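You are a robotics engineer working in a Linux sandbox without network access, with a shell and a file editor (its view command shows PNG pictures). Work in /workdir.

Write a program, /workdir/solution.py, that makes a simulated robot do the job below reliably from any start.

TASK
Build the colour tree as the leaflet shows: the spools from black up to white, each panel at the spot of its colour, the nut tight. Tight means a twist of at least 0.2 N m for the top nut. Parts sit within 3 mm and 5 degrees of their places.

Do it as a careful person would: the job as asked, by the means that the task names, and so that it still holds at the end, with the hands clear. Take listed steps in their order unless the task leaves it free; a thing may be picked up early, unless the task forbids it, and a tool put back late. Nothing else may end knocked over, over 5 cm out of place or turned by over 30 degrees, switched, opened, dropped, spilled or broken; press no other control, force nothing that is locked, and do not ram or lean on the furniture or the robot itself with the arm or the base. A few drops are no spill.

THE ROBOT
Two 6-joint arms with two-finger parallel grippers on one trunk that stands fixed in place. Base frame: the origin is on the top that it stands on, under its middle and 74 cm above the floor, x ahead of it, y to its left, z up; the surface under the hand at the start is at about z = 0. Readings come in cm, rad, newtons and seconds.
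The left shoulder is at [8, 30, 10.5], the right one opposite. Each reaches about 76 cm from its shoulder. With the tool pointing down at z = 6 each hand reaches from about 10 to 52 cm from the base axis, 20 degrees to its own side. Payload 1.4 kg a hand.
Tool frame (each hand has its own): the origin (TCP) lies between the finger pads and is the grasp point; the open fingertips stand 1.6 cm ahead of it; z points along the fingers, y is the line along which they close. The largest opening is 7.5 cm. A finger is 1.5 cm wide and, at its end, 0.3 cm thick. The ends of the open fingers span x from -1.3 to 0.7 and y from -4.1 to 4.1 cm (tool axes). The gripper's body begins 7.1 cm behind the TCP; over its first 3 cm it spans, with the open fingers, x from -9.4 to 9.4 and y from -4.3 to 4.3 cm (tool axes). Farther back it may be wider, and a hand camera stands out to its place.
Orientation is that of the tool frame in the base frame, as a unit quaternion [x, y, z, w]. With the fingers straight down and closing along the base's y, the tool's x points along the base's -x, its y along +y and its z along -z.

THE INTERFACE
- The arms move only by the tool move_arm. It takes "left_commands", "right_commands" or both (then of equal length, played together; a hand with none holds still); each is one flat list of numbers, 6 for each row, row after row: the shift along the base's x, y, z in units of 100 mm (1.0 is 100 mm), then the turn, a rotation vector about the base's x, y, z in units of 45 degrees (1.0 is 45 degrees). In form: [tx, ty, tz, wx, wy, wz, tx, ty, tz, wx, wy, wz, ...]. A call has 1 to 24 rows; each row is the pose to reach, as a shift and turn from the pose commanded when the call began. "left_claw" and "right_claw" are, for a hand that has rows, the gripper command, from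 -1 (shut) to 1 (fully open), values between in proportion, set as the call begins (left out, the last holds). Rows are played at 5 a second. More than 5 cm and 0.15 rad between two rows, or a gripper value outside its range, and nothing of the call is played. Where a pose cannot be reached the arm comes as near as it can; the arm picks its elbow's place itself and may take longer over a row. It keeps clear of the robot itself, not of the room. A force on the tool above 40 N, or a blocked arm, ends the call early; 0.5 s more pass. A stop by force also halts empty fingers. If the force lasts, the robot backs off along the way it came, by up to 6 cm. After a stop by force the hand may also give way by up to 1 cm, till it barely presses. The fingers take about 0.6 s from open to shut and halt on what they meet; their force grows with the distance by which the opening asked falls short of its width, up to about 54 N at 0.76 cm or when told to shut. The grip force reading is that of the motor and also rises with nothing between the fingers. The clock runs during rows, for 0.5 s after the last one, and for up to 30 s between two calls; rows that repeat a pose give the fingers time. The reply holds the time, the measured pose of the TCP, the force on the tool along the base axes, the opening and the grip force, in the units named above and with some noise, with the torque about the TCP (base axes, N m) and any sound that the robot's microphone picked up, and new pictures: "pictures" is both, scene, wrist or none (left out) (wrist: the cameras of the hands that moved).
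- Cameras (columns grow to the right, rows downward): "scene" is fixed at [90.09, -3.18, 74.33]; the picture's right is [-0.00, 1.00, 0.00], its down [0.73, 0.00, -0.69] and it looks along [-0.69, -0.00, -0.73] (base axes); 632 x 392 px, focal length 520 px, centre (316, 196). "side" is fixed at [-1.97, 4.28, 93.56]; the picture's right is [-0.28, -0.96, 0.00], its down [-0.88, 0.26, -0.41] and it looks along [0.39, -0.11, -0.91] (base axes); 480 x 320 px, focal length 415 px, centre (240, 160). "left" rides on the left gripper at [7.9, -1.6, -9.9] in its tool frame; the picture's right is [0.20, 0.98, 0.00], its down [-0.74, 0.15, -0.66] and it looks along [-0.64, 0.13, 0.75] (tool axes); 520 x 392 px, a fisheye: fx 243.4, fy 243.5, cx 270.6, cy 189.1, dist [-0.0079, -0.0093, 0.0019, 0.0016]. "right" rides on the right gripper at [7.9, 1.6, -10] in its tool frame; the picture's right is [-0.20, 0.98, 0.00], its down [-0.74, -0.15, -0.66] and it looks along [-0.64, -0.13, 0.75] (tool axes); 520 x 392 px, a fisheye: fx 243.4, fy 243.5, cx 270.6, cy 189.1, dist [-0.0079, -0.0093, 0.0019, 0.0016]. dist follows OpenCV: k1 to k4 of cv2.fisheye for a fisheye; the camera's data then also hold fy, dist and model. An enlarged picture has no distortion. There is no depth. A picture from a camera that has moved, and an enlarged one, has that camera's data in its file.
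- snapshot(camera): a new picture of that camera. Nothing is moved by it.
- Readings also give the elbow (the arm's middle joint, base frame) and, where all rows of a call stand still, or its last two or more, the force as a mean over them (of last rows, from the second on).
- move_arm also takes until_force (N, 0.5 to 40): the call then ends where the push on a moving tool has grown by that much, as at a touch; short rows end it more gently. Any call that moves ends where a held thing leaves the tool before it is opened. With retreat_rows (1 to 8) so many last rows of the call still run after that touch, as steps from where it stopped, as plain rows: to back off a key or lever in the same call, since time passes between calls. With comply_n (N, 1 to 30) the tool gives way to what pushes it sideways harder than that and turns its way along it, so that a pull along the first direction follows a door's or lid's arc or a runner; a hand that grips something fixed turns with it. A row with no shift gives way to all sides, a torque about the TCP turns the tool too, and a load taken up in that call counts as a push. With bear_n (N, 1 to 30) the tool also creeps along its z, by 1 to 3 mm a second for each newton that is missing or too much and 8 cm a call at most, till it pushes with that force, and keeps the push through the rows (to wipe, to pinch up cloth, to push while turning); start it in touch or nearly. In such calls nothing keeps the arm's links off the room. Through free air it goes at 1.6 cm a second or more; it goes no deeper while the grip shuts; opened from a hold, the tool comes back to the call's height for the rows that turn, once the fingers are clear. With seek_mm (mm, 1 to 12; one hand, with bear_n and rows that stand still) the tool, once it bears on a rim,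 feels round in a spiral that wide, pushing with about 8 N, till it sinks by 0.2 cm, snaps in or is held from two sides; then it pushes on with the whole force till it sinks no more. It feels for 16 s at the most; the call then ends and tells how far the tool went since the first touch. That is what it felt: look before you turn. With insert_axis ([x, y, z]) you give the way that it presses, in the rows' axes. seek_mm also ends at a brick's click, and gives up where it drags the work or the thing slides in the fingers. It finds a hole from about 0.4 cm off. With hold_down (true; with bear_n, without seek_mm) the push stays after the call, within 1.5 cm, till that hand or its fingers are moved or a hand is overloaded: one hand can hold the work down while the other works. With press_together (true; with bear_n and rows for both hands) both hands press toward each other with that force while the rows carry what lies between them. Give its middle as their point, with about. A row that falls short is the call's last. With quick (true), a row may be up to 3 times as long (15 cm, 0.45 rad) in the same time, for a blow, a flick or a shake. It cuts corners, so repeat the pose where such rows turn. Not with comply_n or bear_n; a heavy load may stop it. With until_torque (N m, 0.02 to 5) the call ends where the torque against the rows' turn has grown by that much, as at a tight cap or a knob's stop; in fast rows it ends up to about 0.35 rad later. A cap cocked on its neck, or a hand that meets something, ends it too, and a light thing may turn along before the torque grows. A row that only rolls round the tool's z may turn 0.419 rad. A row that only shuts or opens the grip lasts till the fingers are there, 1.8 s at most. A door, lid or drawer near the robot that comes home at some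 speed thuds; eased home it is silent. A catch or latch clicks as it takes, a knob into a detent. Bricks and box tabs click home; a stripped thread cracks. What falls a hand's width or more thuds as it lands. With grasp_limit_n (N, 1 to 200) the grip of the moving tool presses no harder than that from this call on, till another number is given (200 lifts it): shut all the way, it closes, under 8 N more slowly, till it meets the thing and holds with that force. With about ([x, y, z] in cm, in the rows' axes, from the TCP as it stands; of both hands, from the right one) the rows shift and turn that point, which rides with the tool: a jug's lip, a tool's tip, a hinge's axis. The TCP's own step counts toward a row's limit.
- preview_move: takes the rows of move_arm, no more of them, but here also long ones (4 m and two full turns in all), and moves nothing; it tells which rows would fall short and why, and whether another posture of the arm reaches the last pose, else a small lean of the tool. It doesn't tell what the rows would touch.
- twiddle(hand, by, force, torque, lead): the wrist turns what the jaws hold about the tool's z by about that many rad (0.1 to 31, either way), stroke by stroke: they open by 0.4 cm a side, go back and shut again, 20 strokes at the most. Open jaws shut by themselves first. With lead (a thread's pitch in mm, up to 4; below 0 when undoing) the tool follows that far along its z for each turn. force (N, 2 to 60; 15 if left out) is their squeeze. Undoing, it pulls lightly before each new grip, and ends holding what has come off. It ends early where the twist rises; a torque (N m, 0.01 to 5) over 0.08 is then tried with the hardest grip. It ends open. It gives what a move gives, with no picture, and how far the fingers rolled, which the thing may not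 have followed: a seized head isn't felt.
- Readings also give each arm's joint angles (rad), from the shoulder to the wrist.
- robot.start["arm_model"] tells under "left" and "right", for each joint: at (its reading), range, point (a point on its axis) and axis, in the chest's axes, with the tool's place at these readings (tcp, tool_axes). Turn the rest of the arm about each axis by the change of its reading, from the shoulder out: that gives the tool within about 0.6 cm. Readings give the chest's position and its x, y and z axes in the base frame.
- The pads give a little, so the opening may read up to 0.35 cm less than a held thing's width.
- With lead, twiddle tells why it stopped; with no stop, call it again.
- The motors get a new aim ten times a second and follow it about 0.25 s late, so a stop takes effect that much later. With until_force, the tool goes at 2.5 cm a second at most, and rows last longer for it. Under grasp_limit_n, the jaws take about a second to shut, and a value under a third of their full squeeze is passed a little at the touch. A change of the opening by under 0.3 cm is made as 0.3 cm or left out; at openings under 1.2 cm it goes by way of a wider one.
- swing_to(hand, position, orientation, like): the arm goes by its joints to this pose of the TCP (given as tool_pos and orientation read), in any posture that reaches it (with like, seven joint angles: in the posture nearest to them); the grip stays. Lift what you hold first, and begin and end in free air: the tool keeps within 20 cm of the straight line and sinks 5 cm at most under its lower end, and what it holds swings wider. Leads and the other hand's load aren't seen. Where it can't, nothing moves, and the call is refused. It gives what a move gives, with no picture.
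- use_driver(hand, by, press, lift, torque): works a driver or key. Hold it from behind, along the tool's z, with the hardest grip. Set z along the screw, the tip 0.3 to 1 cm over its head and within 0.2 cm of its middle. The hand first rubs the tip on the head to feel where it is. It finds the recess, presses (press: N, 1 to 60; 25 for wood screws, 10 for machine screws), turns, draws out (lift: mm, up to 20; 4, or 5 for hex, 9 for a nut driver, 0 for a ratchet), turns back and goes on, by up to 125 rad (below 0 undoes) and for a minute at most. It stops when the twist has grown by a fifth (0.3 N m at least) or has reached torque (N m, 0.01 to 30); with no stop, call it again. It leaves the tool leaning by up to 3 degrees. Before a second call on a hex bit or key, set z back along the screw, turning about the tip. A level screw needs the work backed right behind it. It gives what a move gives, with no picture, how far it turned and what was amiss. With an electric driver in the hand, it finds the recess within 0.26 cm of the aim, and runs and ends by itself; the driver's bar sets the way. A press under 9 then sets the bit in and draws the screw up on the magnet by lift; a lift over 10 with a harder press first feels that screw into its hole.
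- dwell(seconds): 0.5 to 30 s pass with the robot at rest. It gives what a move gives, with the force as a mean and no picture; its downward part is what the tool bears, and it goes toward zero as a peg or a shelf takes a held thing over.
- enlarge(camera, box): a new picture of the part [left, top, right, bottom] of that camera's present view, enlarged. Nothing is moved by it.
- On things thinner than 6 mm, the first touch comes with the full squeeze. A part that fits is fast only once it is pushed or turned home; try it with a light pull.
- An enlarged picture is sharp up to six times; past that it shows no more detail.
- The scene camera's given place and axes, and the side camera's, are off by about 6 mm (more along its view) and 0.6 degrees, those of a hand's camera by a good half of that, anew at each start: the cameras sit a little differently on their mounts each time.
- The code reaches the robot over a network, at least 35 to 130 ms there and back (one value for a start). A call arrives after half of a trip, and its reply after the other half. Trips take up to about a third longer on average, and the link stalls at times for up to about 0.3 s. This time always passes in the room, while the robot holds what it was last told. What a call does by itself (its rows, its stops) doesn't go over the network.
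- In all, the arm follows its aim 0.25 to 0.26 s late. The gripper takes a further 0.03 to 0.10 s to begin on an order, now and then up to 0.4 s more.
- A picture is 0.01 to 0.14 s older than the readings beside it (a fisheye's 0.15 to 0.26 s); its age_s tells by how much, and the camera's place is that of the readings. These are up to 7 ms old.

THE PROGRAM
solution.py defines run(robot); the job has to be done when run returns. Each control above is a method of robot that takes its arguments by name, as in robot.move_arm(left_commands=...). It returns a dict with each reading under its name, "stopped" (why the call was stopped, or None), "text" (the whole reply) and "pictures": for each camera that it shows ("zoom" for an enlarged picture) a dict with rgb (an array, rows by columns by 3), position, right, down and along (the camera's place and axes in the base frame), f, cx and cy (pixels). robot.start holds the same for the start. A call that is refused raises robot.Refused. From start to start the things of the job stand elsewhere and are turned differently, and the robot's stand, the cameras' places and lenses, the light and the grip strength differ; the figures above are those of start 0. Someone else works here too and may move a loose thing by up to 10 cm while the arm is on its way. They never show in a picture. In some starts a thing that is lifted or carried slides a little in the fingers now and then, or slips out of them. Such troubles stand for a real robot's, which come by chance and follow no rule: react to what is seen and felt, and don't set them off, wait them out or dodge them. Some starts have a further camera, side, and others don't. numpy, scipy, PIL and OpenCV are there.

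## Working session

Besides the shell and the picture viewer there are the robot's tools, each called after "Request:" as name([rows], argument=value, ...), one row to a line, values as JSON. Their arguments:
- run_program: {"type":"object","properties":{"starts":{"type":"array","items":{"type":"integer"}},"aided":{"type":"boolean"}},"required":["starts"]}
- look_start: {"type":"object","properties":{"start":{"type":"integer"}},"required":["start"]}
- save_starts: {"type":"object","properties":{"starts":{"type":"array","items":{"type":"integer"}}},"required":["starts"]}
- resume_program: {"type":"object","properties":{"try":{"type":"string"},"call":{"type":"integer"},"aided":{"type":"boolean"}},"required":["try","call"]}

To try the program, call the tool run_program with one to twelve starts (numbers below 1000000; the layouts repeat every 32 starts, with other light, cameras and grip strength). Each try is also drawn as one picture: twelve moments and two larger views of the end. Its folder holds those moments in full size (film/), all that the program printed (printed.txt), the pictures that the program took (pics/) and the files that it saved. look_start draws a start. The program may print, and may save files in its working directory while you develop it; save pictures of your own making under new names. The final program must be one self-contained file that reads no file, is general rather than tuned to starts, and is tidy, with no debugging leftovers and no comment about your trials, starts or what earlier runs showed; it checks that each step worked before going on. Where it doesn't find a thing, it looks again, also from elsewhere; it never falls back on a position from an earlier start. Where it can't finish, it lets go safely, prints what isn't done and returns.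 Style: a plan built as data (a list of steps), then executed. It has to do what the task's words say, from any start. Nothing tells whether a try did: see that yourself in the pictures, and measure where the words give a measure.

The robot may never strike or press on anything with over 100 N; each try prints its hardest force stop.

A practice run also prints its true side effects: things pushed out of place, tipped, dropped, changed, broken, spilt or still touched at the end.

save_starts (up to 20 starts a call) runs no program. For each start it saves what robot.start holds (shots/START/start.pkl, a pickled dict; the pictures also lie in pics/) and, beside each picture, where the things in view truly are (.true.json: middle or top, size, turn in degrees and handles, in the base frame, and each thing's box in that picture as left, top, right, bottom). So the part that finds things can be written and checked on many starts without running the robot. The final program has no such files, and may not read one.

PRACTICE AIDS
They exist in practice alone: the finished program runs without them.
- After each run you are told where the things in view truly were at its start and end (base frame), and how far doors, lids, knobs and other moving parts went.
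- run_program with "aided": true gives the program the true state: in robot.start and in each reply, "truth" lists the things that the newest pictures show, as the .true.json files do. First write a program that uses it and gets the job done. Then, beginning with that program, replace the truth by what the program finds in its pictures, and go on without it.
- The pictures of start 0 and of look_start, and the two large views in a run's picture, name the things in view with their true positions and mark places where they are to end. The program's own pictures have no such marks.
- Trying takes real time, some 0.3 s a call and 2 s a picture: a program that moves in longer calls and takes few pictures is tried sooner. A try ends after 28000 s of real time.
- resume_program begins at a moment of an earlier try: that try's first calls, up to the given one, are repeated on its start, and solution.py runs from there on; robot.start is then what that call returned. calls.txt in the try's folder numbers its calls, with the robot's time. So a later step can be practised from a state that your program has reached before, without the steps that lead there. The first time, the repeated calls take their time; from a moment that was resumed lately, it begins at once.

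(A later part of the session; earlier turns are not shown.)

```bash
cd /workdir && ls && wc -l src/*.py dev/harn.py && cat build.sh && cat dev/harn.py
```

```text
build.sh
dev
mont.py
pics
runs
shots
solution.py
src
start0
   18 src/a_head.py
  240 src/b_geom.py
  143 src/c_kin.py
  325 src/d_vision.py
  144 src/e_find.py
  340 src/f_arm.py
  173 src/g_grasp.py
  305 src/h_skills.py
   92 src/i_survey.py
  122 src/j_plan.py
  104 dev/harn.py
 2006 total
#!/bin/bash
# build.sh            -> final program
# build.sh dev/exp.py -> program + spy + experiment
cd /workdir
if [ -z "$1" ]; then cat src/*.py > solution.py; else cat src/*.py dev/spy.py "$@" > solution.py; fi
python3 -c "import ast;ast.parse(open('solution.py').read())"

# ---- dev harness: truth-based survey, state saving, error notes
import os as _os
R=None
QUIET=[]
def note(*a):a[0] in QUIET or print(f"[{len([e for e in R.log if e[0]!='mark'])-1}]",*a)
def terr(sc,name,T,ref=True):
    t=R.truth.get(LONG[name])
    if not t:return ''
    c=at(T,(2,0,6.75) if name in COLOURS else (0,0,HEIGHT[name]/2))
    return f"err{c-np.array(t['centre'])} tilt {lean(T)/DEG:.1f}/{t['tilt']}"+(f" yaw {wrap(heading(T[:3,0])-t['yaw']*DEG)/DEG:.1f}" if name in COLOURS else '')
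_fit=fit;FITS=[]
RECS=[]
_model_of=model_of
def model_of(name,*a):
    m=_model_of(name,*a);m.name=name;return m
_tree=Scene.tree
def _tr(self):
    m=_tree(self);m.name='foot';m.parts={n:inv(self.lying['foot'])@self.lying[n] for n in self.built};return m
Scene.tree=_tr
_confirm=confirm
def confirm(arm,name,place,*a):
    FITS.clear()
    try:_confirm(arm,name,place,*a)
    finally:g=gap(inv(place)@arm.scene.lying[name],np.eye(4));note(' confirm',fits(),g[3:],(g[:3]/DEG).round(1))
_picture=Camera.picture
def _pic(self,frame=None):
    v=_picture(self,frame);v.tag=len(R.log)-1;return v
Camera.picture=_pic
def fit(views,model,prior,cov,blockers=(),**k):
    f=_fit(views,model,prior,cov,blockers,**k);FITS.append(f"{f.support:.2f}/{f.count}")
    n=getattr(model,'name',None)
    RECS.append(dict(views=[(v.tag,v.T.copy()) for v in views],name=n,parts=getattr(model,'parts',None),prior=prior,cov=cov,blockers=[(np.float32(b.corners),np.float32(b.planes)) for b in blockers],T=f.T,support=f.support,truth=R.truth.get(LONG.get(n)),call=len(R.log)-1))
    return f
def fits():
    s=' '.join(FITS[-8:]);FITS.clear();return s
_locate=locate
def locate(cam,name,T,own):
    FITS.clear()
    try:N=_locate(cam,name,T,own)
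    except Trouble:note('locate failed',name,fits());raise
    note(' loc',cam.name[0],fits(),gap(N,T)[3:].round(1),terr(cam.scene,name,N));return N
_empty=slot_is_empty
def slot_is_empty(arm,T):
    FITS.clear();a=_empty(arm,T);note(' empty',a,fits(),'cant',round(arm.held()[2,1]/DEG,1));return a
_watch=watch
def watch(arm,focus,*a):
    FITS.clear();b=arm.held()
    try:N=_watch(arm,focus,*a)
    except Trouble:note('watch failed',fits());raise
    foot=arm.scene.lying['foot'];ref=slot_pose(foot,arm.load) if arm.load in COLOURS else foot
    rel=inv(ref)@N
    ax=rotvec(rel[:3,:3])/DEG if arm.load in COLOURS else np.array([lean(rel)/DEG])
    note('  w',min(FITS),len(FITS)//2,rel[:3,3],ax.round(1),'Fz',round(arm.scene.readings[arm.name+'_contact_force'][2]));return N
def audit(sc):
    if LONG['foot'] not in R.truth:return note('found',sorted(set(LONG)-set(sc.lying)),'missing')
    F=true_pose(R.truth[LONG['foot']],'foot');g=gap(sc.lying['foot'],F);A=F@inv(sc.lying['foot']);o=[]
    for n in (*COLOURS,*RADIUS):
        if n in sc.built or sc.holder(n):continue
        if n not in sc.lying:o.append(n[:3]+' MISSING');continue
        if LONG[n] not in R.truth:o.append(n[:3]+' ?');continue
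        t=R.truth[LONG[n]];T=A@sc.lying[n];d=norm(at(T,(2,0,6.75) if n in COLOURS else (0,0,HEIGHT[n]/2))-t['centre']);y=wrap(heading(T[:3,0])-t['yaw']*DEG)/DEG
        o.append(f"{n[:3]} {d:.1f}"+(f"/{y:.0f}" if n in COLOURS else ''))
    note('survey foot',g[3:5].round(1),round(g[2]/DEG,1),' '.join(o),'base',[a.errors[15:17].round(1).tolist() for a in sc.arms],'t',round(sc.readings['time']))
_survey=survey
def survey(sc,*a):
    FITS.clear();_survey(sc,*a);audit(sc)
_register=Camera.register
def _reg(self,views):
    f=_register(self,views)
    if not self.scene.built and not any(a.load for a in self.scene.arms):REG.append(f"{self.name[:2]}{FITS[-1]}")
    return f
REG=[];Camera.register=_reg
PLAN=[s._replace(action=survey) if s.action is _survey else s for s in PLAN]
_carry=carry_out
def carry_out(sc,step):
    k=[s.title for s in PLAN].index(step.title);note('>',step.title)
    if k>1:dump(sc,k)
    return _carry(sc,step)
_regain=regain_footing
def regain_footing(sc,*a):
    note('regain');return _regain(sc,*a)
def resume(r,path,k):
    sc=restore(r,path)
    for i,step in enumerate(PLAN[k:],k):
        if not carry_out(sc,step):return give_up(sc,PLAN[i:])
_run=run
def main(r):_run(r)
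def dump(sc,tag):
    st=dict(sc={k:v for k,v in sc.__dict__.items() if k not in('robot','arms','fixed','readings','fixtures')},cams={c.name:{k:v for k,v in c.__dict__.items() if k not in('scene',)} for c in sc.arms+sc.fixed})
    for c in st['cams'].values():c['lens']=dict(c['lens'].__dict__,rgb=None,smooth=None)
    st['call']=len(R.log)-1;_pk.dump(st,open(f'state_{tag}.pkl','wb'))
def restore(r,path):
    st=_pk.load(open(path,'rb'));sc=Scene.__new__(Scene);sc.__dict__.update(st['sc']);sc.robot,sc.readings=r,r.start;sc.dice=np.random.default_rng(0);sc.fence();sc.arms,sc.fixed=[],[]
    for n,d in st['cams'].items():
        c=(Arm if n in BASES else Camera).__new__(Arm if n in BASES else Camera);c.__dict__.update(d);c.scene=sc
        c.lens=View.__new__(View);c.lens.__dict__.update(d['lens']);(sc.arms if n in BASES else sc.fixed).append(c)
    return sc
def run(robot):
    global R
    R=Spy(robot)
    try:main(R)
    except Exception:print(_tb.format_exc()[-900:])
    finally:R.save();_pk.dump(RECS,open('fits.pkl','wb'))
```

```bash
cd /workdir && cat src/a_head.py src/b_geom.py src/c_kin.py
```

```text
"""Builds the colour tree: five spools, six panels, the top disc and the nut.

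Lengths are in cm and poses are 4x4 matrices in the base frame. The heavy foot is the
reference: each hand finds its own true pose from pictures of it, and a part is steered
to its place by what the hand's camera sees of both.
"""
import collections
import contextlib
import functools
import itertools

import cv2
import numpy as np
from scipy.ndimage import maximum_filter, minimum_filter1d
from scipy.optimize import linear_sum_assignment
from scipy.spatial import ConvexHull
from scipy.spatial.transform import Rotation


# ---------------------------------------------------------------- geometry

X, Y, Z = np.eye(3)
DEG = np.pi / 180
norm = np.linalg.norm


def rx(a):
    c, s = np.cos(a), np.sin(a)
    return np.array([[1, 0, 0], [0, c, -s], [0, s, c]])


def ry(a):
    c, s = np.cos(a), np.sin(a)
    return np.array([[c, 0, s], [0, 1, 0], [-s, 0, c]])


def rz(a):
    c, s = np.cos(a), np.sin(a)
    return np.array([[c, -s, 0], [s, c, 0], [0, 0, 1]])


def pose(p=(0, 0, 0), R=np.eye(3)):
    """A frame at p with the axes R, or a stack of such frames."""
    T = np.zeros(np.broadcast_shapes(np.shape(p)[:-1], np.shape(R)[:-2]) + (4, 4))
    T[..., :3, :3], T[..., :3, 3], T[..., 3, 3] = R, p, 1
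    return T


def inv(T):
    return pose(-T[:3, :3].T @ T[:3, 3], T[:3, :3].T)


def at(T, points):
    """The points, given in the frame T; for a stack of frames, a stack of results."""
    origin = T[..., None, :3, 3] if T.ndim > 2 else T[:3, 3]
    return np.asarray(points, float) @ T[..., :3, :3].swapaxes(-1, -2) + origin


def unit(v):
    return v / (norm(v, axis=-1, keepdims=True) + 1e-12)


def wrap(a):
    return (a + np.pi) % (2 * np.pi) - np.pi


def heading(v):
    return np.arctan2(v[1], v[0])


def turn(w):
    return cv2.Rodrigues(np.asarray(w, float))[0]


def rotvec(R):
    return Rotation.from_matrix(R).as_rotvec()


def lean(T):
    return np.arccos(np.clip(T[2, 2], -1, 1))


def shifted(T, d):
    return pose(d) @ T


def nudged(T, d):
    """T turned about its own origin by d[:3] and shifted by d[3:]."""
    return pose(T[:3, 3] + d[3:], turn(d[:3]) @ T[:3, :3])


def gap(A, B):
    """The nudge that takes B to A."""
    return np.r_[rotvec(A[:3, :3] @ B[:3, :3].T), A[:3, 3] - B[:3, 3]]


def between(A, B, shift, angle):
    """Evenly spaced poses after A and up to B, no farther apart than given."""
    way = gap(B, A)
    count = int(max(norm(way[3:]) / shift, norm(way[:3]) / angle)) + 1
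    return np.array([nudged(A, way * k / count) for k in range(1, count + 1)])


def swung(T, w, centre):
    R = turn(w)
    return pose(centre - R @ centre, R) @ T


def doubt(T, shift=0.0, tilt=0.0, pivot=None, axes=np.eye(3)):
    """Covariance of a nudge of T: shifts along the axes, and turns about them at pivot."""
    arm = T[:3, 3] - (T[:3, 3] if pivot is None else pivot)
    turns = (axes * tilt).T
    rows = np.r_[np.c_[turns, np.cross(turns, arm)], np.c_[np.zeros((3, 3)), (axes * shift).T]]
    return rows.T @ rows + 1e-10 * np.eye(6)


def carried(cov, A, B):
    """The doubt about B that comes of a doubt about A, if the two move as one."""
    M = np.eye(6)
    M[3:, :3] = np.cross(np.eye(3), B[:3, 3] - A[:3, 3]).T
    return M @ cov @ M.T


BEVELS = unit(np.array([d for d in itertools.product((-1, 0, 1), repeat=3) if 0 < np.abs(d).sum() < 3]))


class Solid:
    """A convex body, given by its corners."""

    def __init__(self, corners, planes=None):
        self.corners = np.array(corners, float)
        if planes is None:
            normals = np.unique(np.r_[ConvexHull(self.corners).equations[:, :3], BEVELS].round(4), axis=0)
            planes = np.c_[normals, -(self.corners @ normals.T).max(0)]
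        self.planes = planes
        self.centre = self.corners.mean(0)
        self.radius = norm(self.corners - self.centre, axis=1).max()

    def moved(self, T):
        return Solid(at(T, self.corners), self.planes @ inv(T))

    def distance(self, points):
        return (self.planes[:, :3] @ points.T + self.planes[:, 3:]).max(0)

    def hides(self, points, eye):
        rate = self.planes[:, :3] @ (eye - points).T
        rate[np.abs(rate) < 1e-9] = 1e-9
        t = -(self.planes[:, :3] @ points.T + self.planes[:, 3:]) / rate
        return np.where(rate < 0, t, 0).max(0).clip(0) < np.where(rate > 0, t, 1).min(0).clip(None, 1)


def box(low, high):
    return Solid(list(itertools.product(*zip(low, high))))


def drum(radius, z0, z1, x=0.0, y=0.0):
    return Solid([(x + radius * np.cos(a), y + radius * np.sin(a), z)
                  for a in np.arange(16) * np.pi / 8 for z in (z0, z1)])


def moved(solids, T):
    return [solid.moved(T) for solid in solids]


def hidden(points, eye, solids, slack=0.12):
    """Which of the points lie behind any of the solids."""
    ends = points + unit(eye - points) * slack
    middle = ends.mean(0)
    spread = norm(ends - middle, axis=1).max()
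    out = np.zeros(len(points), bool)
    for solid in solids:
        share = np.clip((solid.centre - eye) @ (middle - eye) / norm(middle - eye) ** 2, 0, 1)
        between = norm(eye + share * (middle - eye) - solid.centre) < solid.radius + spread
        if between and solid.distance(eye[None])[0] > 1.5:
            out |= solid.hides(ends, eye)
    return out


def clearance(points, radii, solids, enough=4.0):
    """For each set of balls (..., n, 3), its least distance from the solids."""
    flat = points.reshape(-1, 3)
    radii = np.broadcast_to(radii, points.shape[:-1]).ravel()
    least = np.full(len(flat), enough)
    low, high = flat.min(0), flat.max(0)
    for solid in solids:
        reach = solid.radius + enough
        if norm(solid.centre - solid.centre.clip(low, high)) < reach + radii.max():
            d = flat - solid.centre
            near = np.flatnonzero(np.einsum('ij,ij->i', d, d) < (reach + radii) ** 2)
            least[near] = np.minimum(least[near], solid.distance(flat[near]) - radii[near])
    return least.reshape(points.shape[:-1]).min(-1)


# ---------------------------------------------------------------- the parts

COLOURS = ('red', 'orange', 'yellow', 'green', 'blue', 'purple')
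# Each colour's hue, how far that may vary, and the least strength that it has on a panel.
TINT = dict(red=(6, 13, 0.38), orange=(22, 12, 0.53), yellow=(43, 14, 0.48),
            green=(122, 40, 0.24), blue=(218, 30, 0.3), purple=(285, 42, 0.16))
CELLS = dict(red=(3, 5, 5, 3, 2), orange=(3, 3, 5, 5, 3), yellow=(3, 3, 3, 4, 5),
             green=(3, 4, 5, 4, 2), blue=(4, 5, 4, 3, 2), purple=(5, 4, 3, 3, 2))
CELL_W, CELL_H, TAB_W, TAB_H, THICK = 1.5, 2.4, 3.5, 1.5, 0.5
SPOOLS = ('black', 'dark grey', 'middle grey', 'light grey', 'white')
RADIUS = dict(zip(SPOOLS, (1.9, 1.775, 1.65, 1.525, 1.4)), disc=2.8, nut=1.4)
HEIGHT = dict(dict.fromkeys(SPOOLS, 2.4), disc=0.8, nut=1.7)
# The outline (radius, height) of each turned part, from the mouth of its bore below to that above.
PROFILE = {name: [(0.57, 0), (r - 0.1, 0), (r, 0.1), (r, h - 0.1), (r - 0.1, h), (0.57, h)]
           for name, r, h in zip(RADIUS, RADIUS.values(), HEIGHT.values())}
COLLAR_R, COLLAR_H = 0.8, 0.6
PROFILE['nut'] = [(0.48, 0), (COLLAR_R, 0), (COLLAR_R, COLLAR_H), (1.33, COLLAR_H), (1.4, 0.67), (1.4, 1.63),
                  (1.33, 1.7), (0.48, 1.7)]
FOOT_R, FOOT_H, SPOT_AT, SPOT_R = 8.0, 2.6, 6.83, 0.8
SLOT_AT, SLOT_L, SLOT_W, SLOT_FLOOR = 3.91, 3.6, 0.56, 1.08
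ROD_R, ROD_TOP = 0.4, 16.3
SEAT = dict(zip(HEIGHT, itertools.accumulate(HEIGHT.values(), initial=FOOT_H)))


def panel_boxes(colour):
    """A panel as boxes (low, high). Origin: middle of the tab's end; x outward, z up."""
    x0, y = -TAB_W / 2, THICK / 2
    boxes = [((x0, -y, 0), (-x0, y, TAB_H))]
    row = 0
    for cells, run in itertools.groupby(CELLS[colour]):
        top = row + len(list(run))
        boxes.append(((x0, -y, TAB_H + row * CELL_H), (x0 + cells * CELL_W, y, TAB_H + top * CELL_H)))
        row = top
    return np.array(boxes)


def panel_outline(colour):
    """The corners (x, z) of a panel, anticlockwise."""
    corners = [(-TAB_W / 2, 0)]
    for low, high in panel_boxes(colour):
        corners += [(high[0], low[2]), (high[0], high[2])]
    return np.array(corners + [(-TAB_W / 2, corners[-1][1])])


def slot_pose(foot, colour):
    R = rz(COLOURS.index(colour) * np.pi / 3)
    return foot @ pose(R @ [SLOT_AT, 0, SLOT_FLOOR], R)


SHAPE = {name: [drum(RADIUS[name], 0, HEIGHT[name])] for name in RADIUS}
SHAPE.update({colour: [box(*b) for b in panel_boxes(colour)] for colour in COLOURS})
SHAPE['nut'] = [drum(COLLAR_R, 0, COLLAR_H), drum(RADIUS['nut'], COLLAR_H, HEIGHT['nut'])]
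SHAPE['foot'] = [drum(FOOT_R, 0, FOOT_H), drum(ROD_R, FOOT_H, ROD_TOP)]
STAND_FLOOR = 0.6
STAND = [box((-4, -3.1, -STAND_FLOOR), (5.5, 3.1, 1.6))]


def corners(name, T):
    return at(T, np.concatenate([solid.corners for solid in SHAPE[name]]))


def resting_doubt(name, T, shift):
    if name in COLOURS:
        return doubt(T, [shift, shift, 0.1], np.radians([3, 1, 4]), axes=T[:3, :3])
    return doubt(T, [shift, shift, 0.03], 0.1 * DEG)


# ---------------------------------------------------------------- the robot's shape and reach

BASES = dict(left=(6, 30, 10.5), right=(6, -30, 10.5))
UPPER_ARM, FOREARM, FOREARM_BEND, WRIST_LINK = 26.4, 25.225, 0.2402, 7.4
WRIST = np.array([-4.4, 0, -16.63])
LINKS = ((0, 0, 0), (2, 0, 0), (0, 0, UPPER_ARM), ry(-FOREARM_BEND) @ Z * FOREARM, (0, 0, WRIST_LINK), (0, 0, 0))
AXES = (2, 1, 1, 1, 0, 2)
LOW = np.array([-2.58, -1.535, 0.035, -1.535, -1.535, -2.059])
HIGH = np.array([2.58, 2.059, 3.054, 1.535, 1.535, 2.059])
LEVERS = np.array([40, 45, 38, 28, 22, 14])
FULL_OPENING, FINGERTIP = 7.5, 1.6
# Cuts through a finger in the tool frame: z, least x, greatest x, thickness.
FINGER = np.array([(-6.5, -10, 0.8, 4), (-5.3, -9, 0.8, 3.2), (-4, -6, 0.8, 2.2), (-2, -4, 0.8, 1.2),
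                   (0, -2.2, 0.75, 0.6), (FINGERTIP, -0.8, 0.7, 0.3)])


def chain(base, q):
    """The frames of the six links and of the tool, for one posture or a stack of them."""
    q = np.asarray(q, float)
    frames = [base]
    for joint, (axis, link) in enumerate(zip(AXES, LINKS)):
        a, b = (axis + 1) % 3, (axis + 2) % 3
        T = np.tile(pose(link), q.shape[:-1] + (1, 1))
        T[..., a, a] = T[..., b, b] = np.cos(q[..., joint])
        T[..., b, a] = np.sin(q[..., joint])
        T[..., a, b] = -T[..., b, a]
        frames.append(frames[-1] @ T)
    return frames[1:] + [frames[-1] @ pose(-WRIST)]


def posture(base, T):
    """The joint angles for a tool pose, or a stack of them; too far a pose gets a straight elbow."""
    T = inv(base) @ T
    R, w = T[..., :3, :3], T[..., :3, :3] @ WRIST + T[..., :3, 3]
    yaw = np.arctan2(w[..., 1], w[..., 0])
    c, s = np.cos(yaw)[..., None], np.sin(yaw)[..., None]
    ahead, beside = c * R[..., 0, :] + s * R[..., 1, :], c * R[..., 1, :] - s * R[..., 0, :]
    pitch = np.arctan2(ahead[..., 2], R[..., 2, 2])
    r = np.hypot(w[..., 0], w[..., 1]) - LINKS[1][0] - WRIST_LINK * np.sin(pitch)
    z = w[..., 2] - WRIST_LINK * np.cos(pitch)
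    elbow = np.arccos(np.clip((r * r + z * z - UPPER_ARM ** 2 - FOREARM ** 2) / (2 * UPPER_ARM * FOREARM), -1, 1))
    shoulder = np.arctan2(r, z) - np.arctan2(FOREARM * np.sin(elbow), UPPER_ARM + FOREARM * np.cos(elbow))
    elbow = elbow + FOREARM_BEND
    return np.stack([yaw, shoulder, elbow, wrap(pitch - shoulder - elbow),
                     -np.arcsin(beside[..., 2].clip(-1, 1)), np.arctan2(beside[..., 0], beside[..., 1])], -1)


def beads(a, b, radius):
    """Balls (x, y, z, radius) that fill the rod from a to b."""
    n = int(norm(np.subtract(b, a)) / (1.3 * radius)) + 2
    return np.c_[np.linspace(a, b, n), np.full(n, radius)]


@functools.lru_cache
def hand_balls(opening, camera_y):
    balls = [beads((-4.4, 0, -11), (-4.4, 0, -18), 3.2), beads((0, 0, -12), (6.5, camera_y, -11.5), 1.1),
             [(8.3, camera_y, -10.5, 2.0)]]
    balls += [beads((x, -4.2, -7.3), (x, 4.2, -7.3), 1.7) for x in (-8.2, -5.6, -3, -0.6)]
    for z in (1.3, 0.7, 0, -0.8, -1.6, -2.5, -3.6, -5.1):
        x0, x1, thick = (np.interp(z, FINGER[:, 0], FINGER[:, k]) for k in (1, 2, 3))
        r = max(0.3, thick / 2)
        for y in np.array([-0.5, 0.5]) * (opening + thick):
            balls.append(beads((x0 + r, y, z), (x1 - r, y, z), r))
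    return np.concatenate(balls)


@functools.lru_cache
def hand_solids(opening, camera_y):
    solids = [Solid([(x, side * (opening / 2 + y), z) for z, x0, x1, thick in cuts
                     for x in (x0, x1) for y in (0, thick)])
              for side in (-1, 1) for cuts in (FINGER[:3], FINGER[2:])]
    return solids + [box((-9.5, -5.5, -8.6), (0.8, 5.5, -6)), drum(3, -20, -8.6, x=-4.4),
                     box((-1.5, -1.6, -13.2), (6, 1.6, -10.8))]


@functools.lru_cache
def load_balls(name):
    if name in COLOURS:
        r = THICK / 2
        return np.concatenate([beads((x, 0, low[2] + r), (x, 0, high[2] - r), 0.6) * [1, 1, 1, r / 0.6]
                               for low, high in panel_boxes(name) for x in np.linspace(low[0] + r, high[0] - r, 7)])
    rim = [(RADIUS[name] - 0.5) * rz(a) @ X for a in np.arange(12) * np.pi / 6] + [0 * X]
    return np.concatenate([beads(p + 0.4 * Z, p + (HEIGHT[name] - 0.4) * Z, 0.55) for p in rim])


CAMERA_BOX = box((-1.7, -1.7, -3), (1.7, 1.7, -0.2))
# The links as rods: frame, one end, other end, radius.
RODS = ((1, (0, 0, 13), (0, 0, UPPER_ARM), 4.5), (2, (-4, 0, 3), LINKS[3], 4.2), (3, (0, 0, 0), (-4, 0, 2), 3.8),
        (3, (-7.3, 0, WRIST_LINK), (0, 0, WRIST_LINK), 3.6))
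LINK_BALLS = [(frame, beads(a, b, r)) for frame, a, b, r in RODS]
LINK_SOLIDS = [(frame, Solid([np.add(end, r * d) for end in (a, b) for d in BEVELS])) for frame, a, b, r in RODS]
TABLE = box((-60, -120, -10), (120, 120, 0))
# The space that the arms stay out of while they do not know what stands on the table.
UNKNOWN = box((-10, -90, 0), (70, 90, 16))
# The mast and the arms' feet.
FIXTURES = [drum(4.8, 0, 7), drum(2.6, 7, 90), *(drum(5, 0, z + 3, x, y) for x, y, z in BASES.values())]
# About where the robot's controller, going by its readings, does not let an arm go.
KEEP_OUT = [drum(9, 0, 14, -3), *(drum(8.5, 0, 14, 3.6, y) for _, y, _ in BASES.values())]


def leaflet_zone(left, right):
    """The space beyond the work in which the leaflet leans back."""
    return Solid([(x, y, z) for x, z in ((50, 0), (57, 28), (90, 28), (90, 0)) for y in (left, right)])


def plan_path(start, goal, free, low, high, rounds=400):
    """Postures from start to goal whose straight links are all free, or None."""
    rng = np.random.default_rng(1)

    def link(a, b):
        n = int(np.abs((b - a) * LEVERS).sum() / 1.5) + 2
        return all(free(np.linspace(a, b, k)[1:]).all() for k in (min(n, 6), n))

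    def branch(tree, index):
        return [] if index is None else branch(tree, tree[index][1]) + [tree[index][0]]

    def nearest(tree, q):
        return int(np.argmin([norm((node - q) * LEVERS) for node, _ in tree]))

    if link(start, goal):
        return [start, goal]
    trees = [(start, None)], [(goal, None)]
    for round_ in range(rounds):
        own, other = trees if round_ % 2 else trees[::-1]
        raised = own[0][0] - np.array([0, 1, rng.uniform(-1, 1), 0, 0, 0]) * rng.uniform(0.1, 0.7)
        wish = np.clip(raised if round_ < 30 else rng.uniform(low, high), low, high)
        i = 0 if round_ < 30 else nearest(own, wish)
        way = wish - own[i][0]
        new = own[i][0] + way * min(1, rng.uniform(5, 40) / norm(way * LEVERS + 1e-9))
        if link(own[i][0], new):
            own.append((new, i))
            j = nearest(other, new)
            if link(new, other[j][0]):
                path = branch(own, len(own) - 1) + branch(other, j)[::-1]
                path = path if own is trees[0] else path[::-1]
                short = [0]
                while short[-1] < len(path) - 1:
                    i = short[-1]
                    short.append(next((k for k in range(len(path) - 1, i + 1, -1) if link(path[i], path[k])), i + 1))
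                return [path[k] for k in short]
    return None
```

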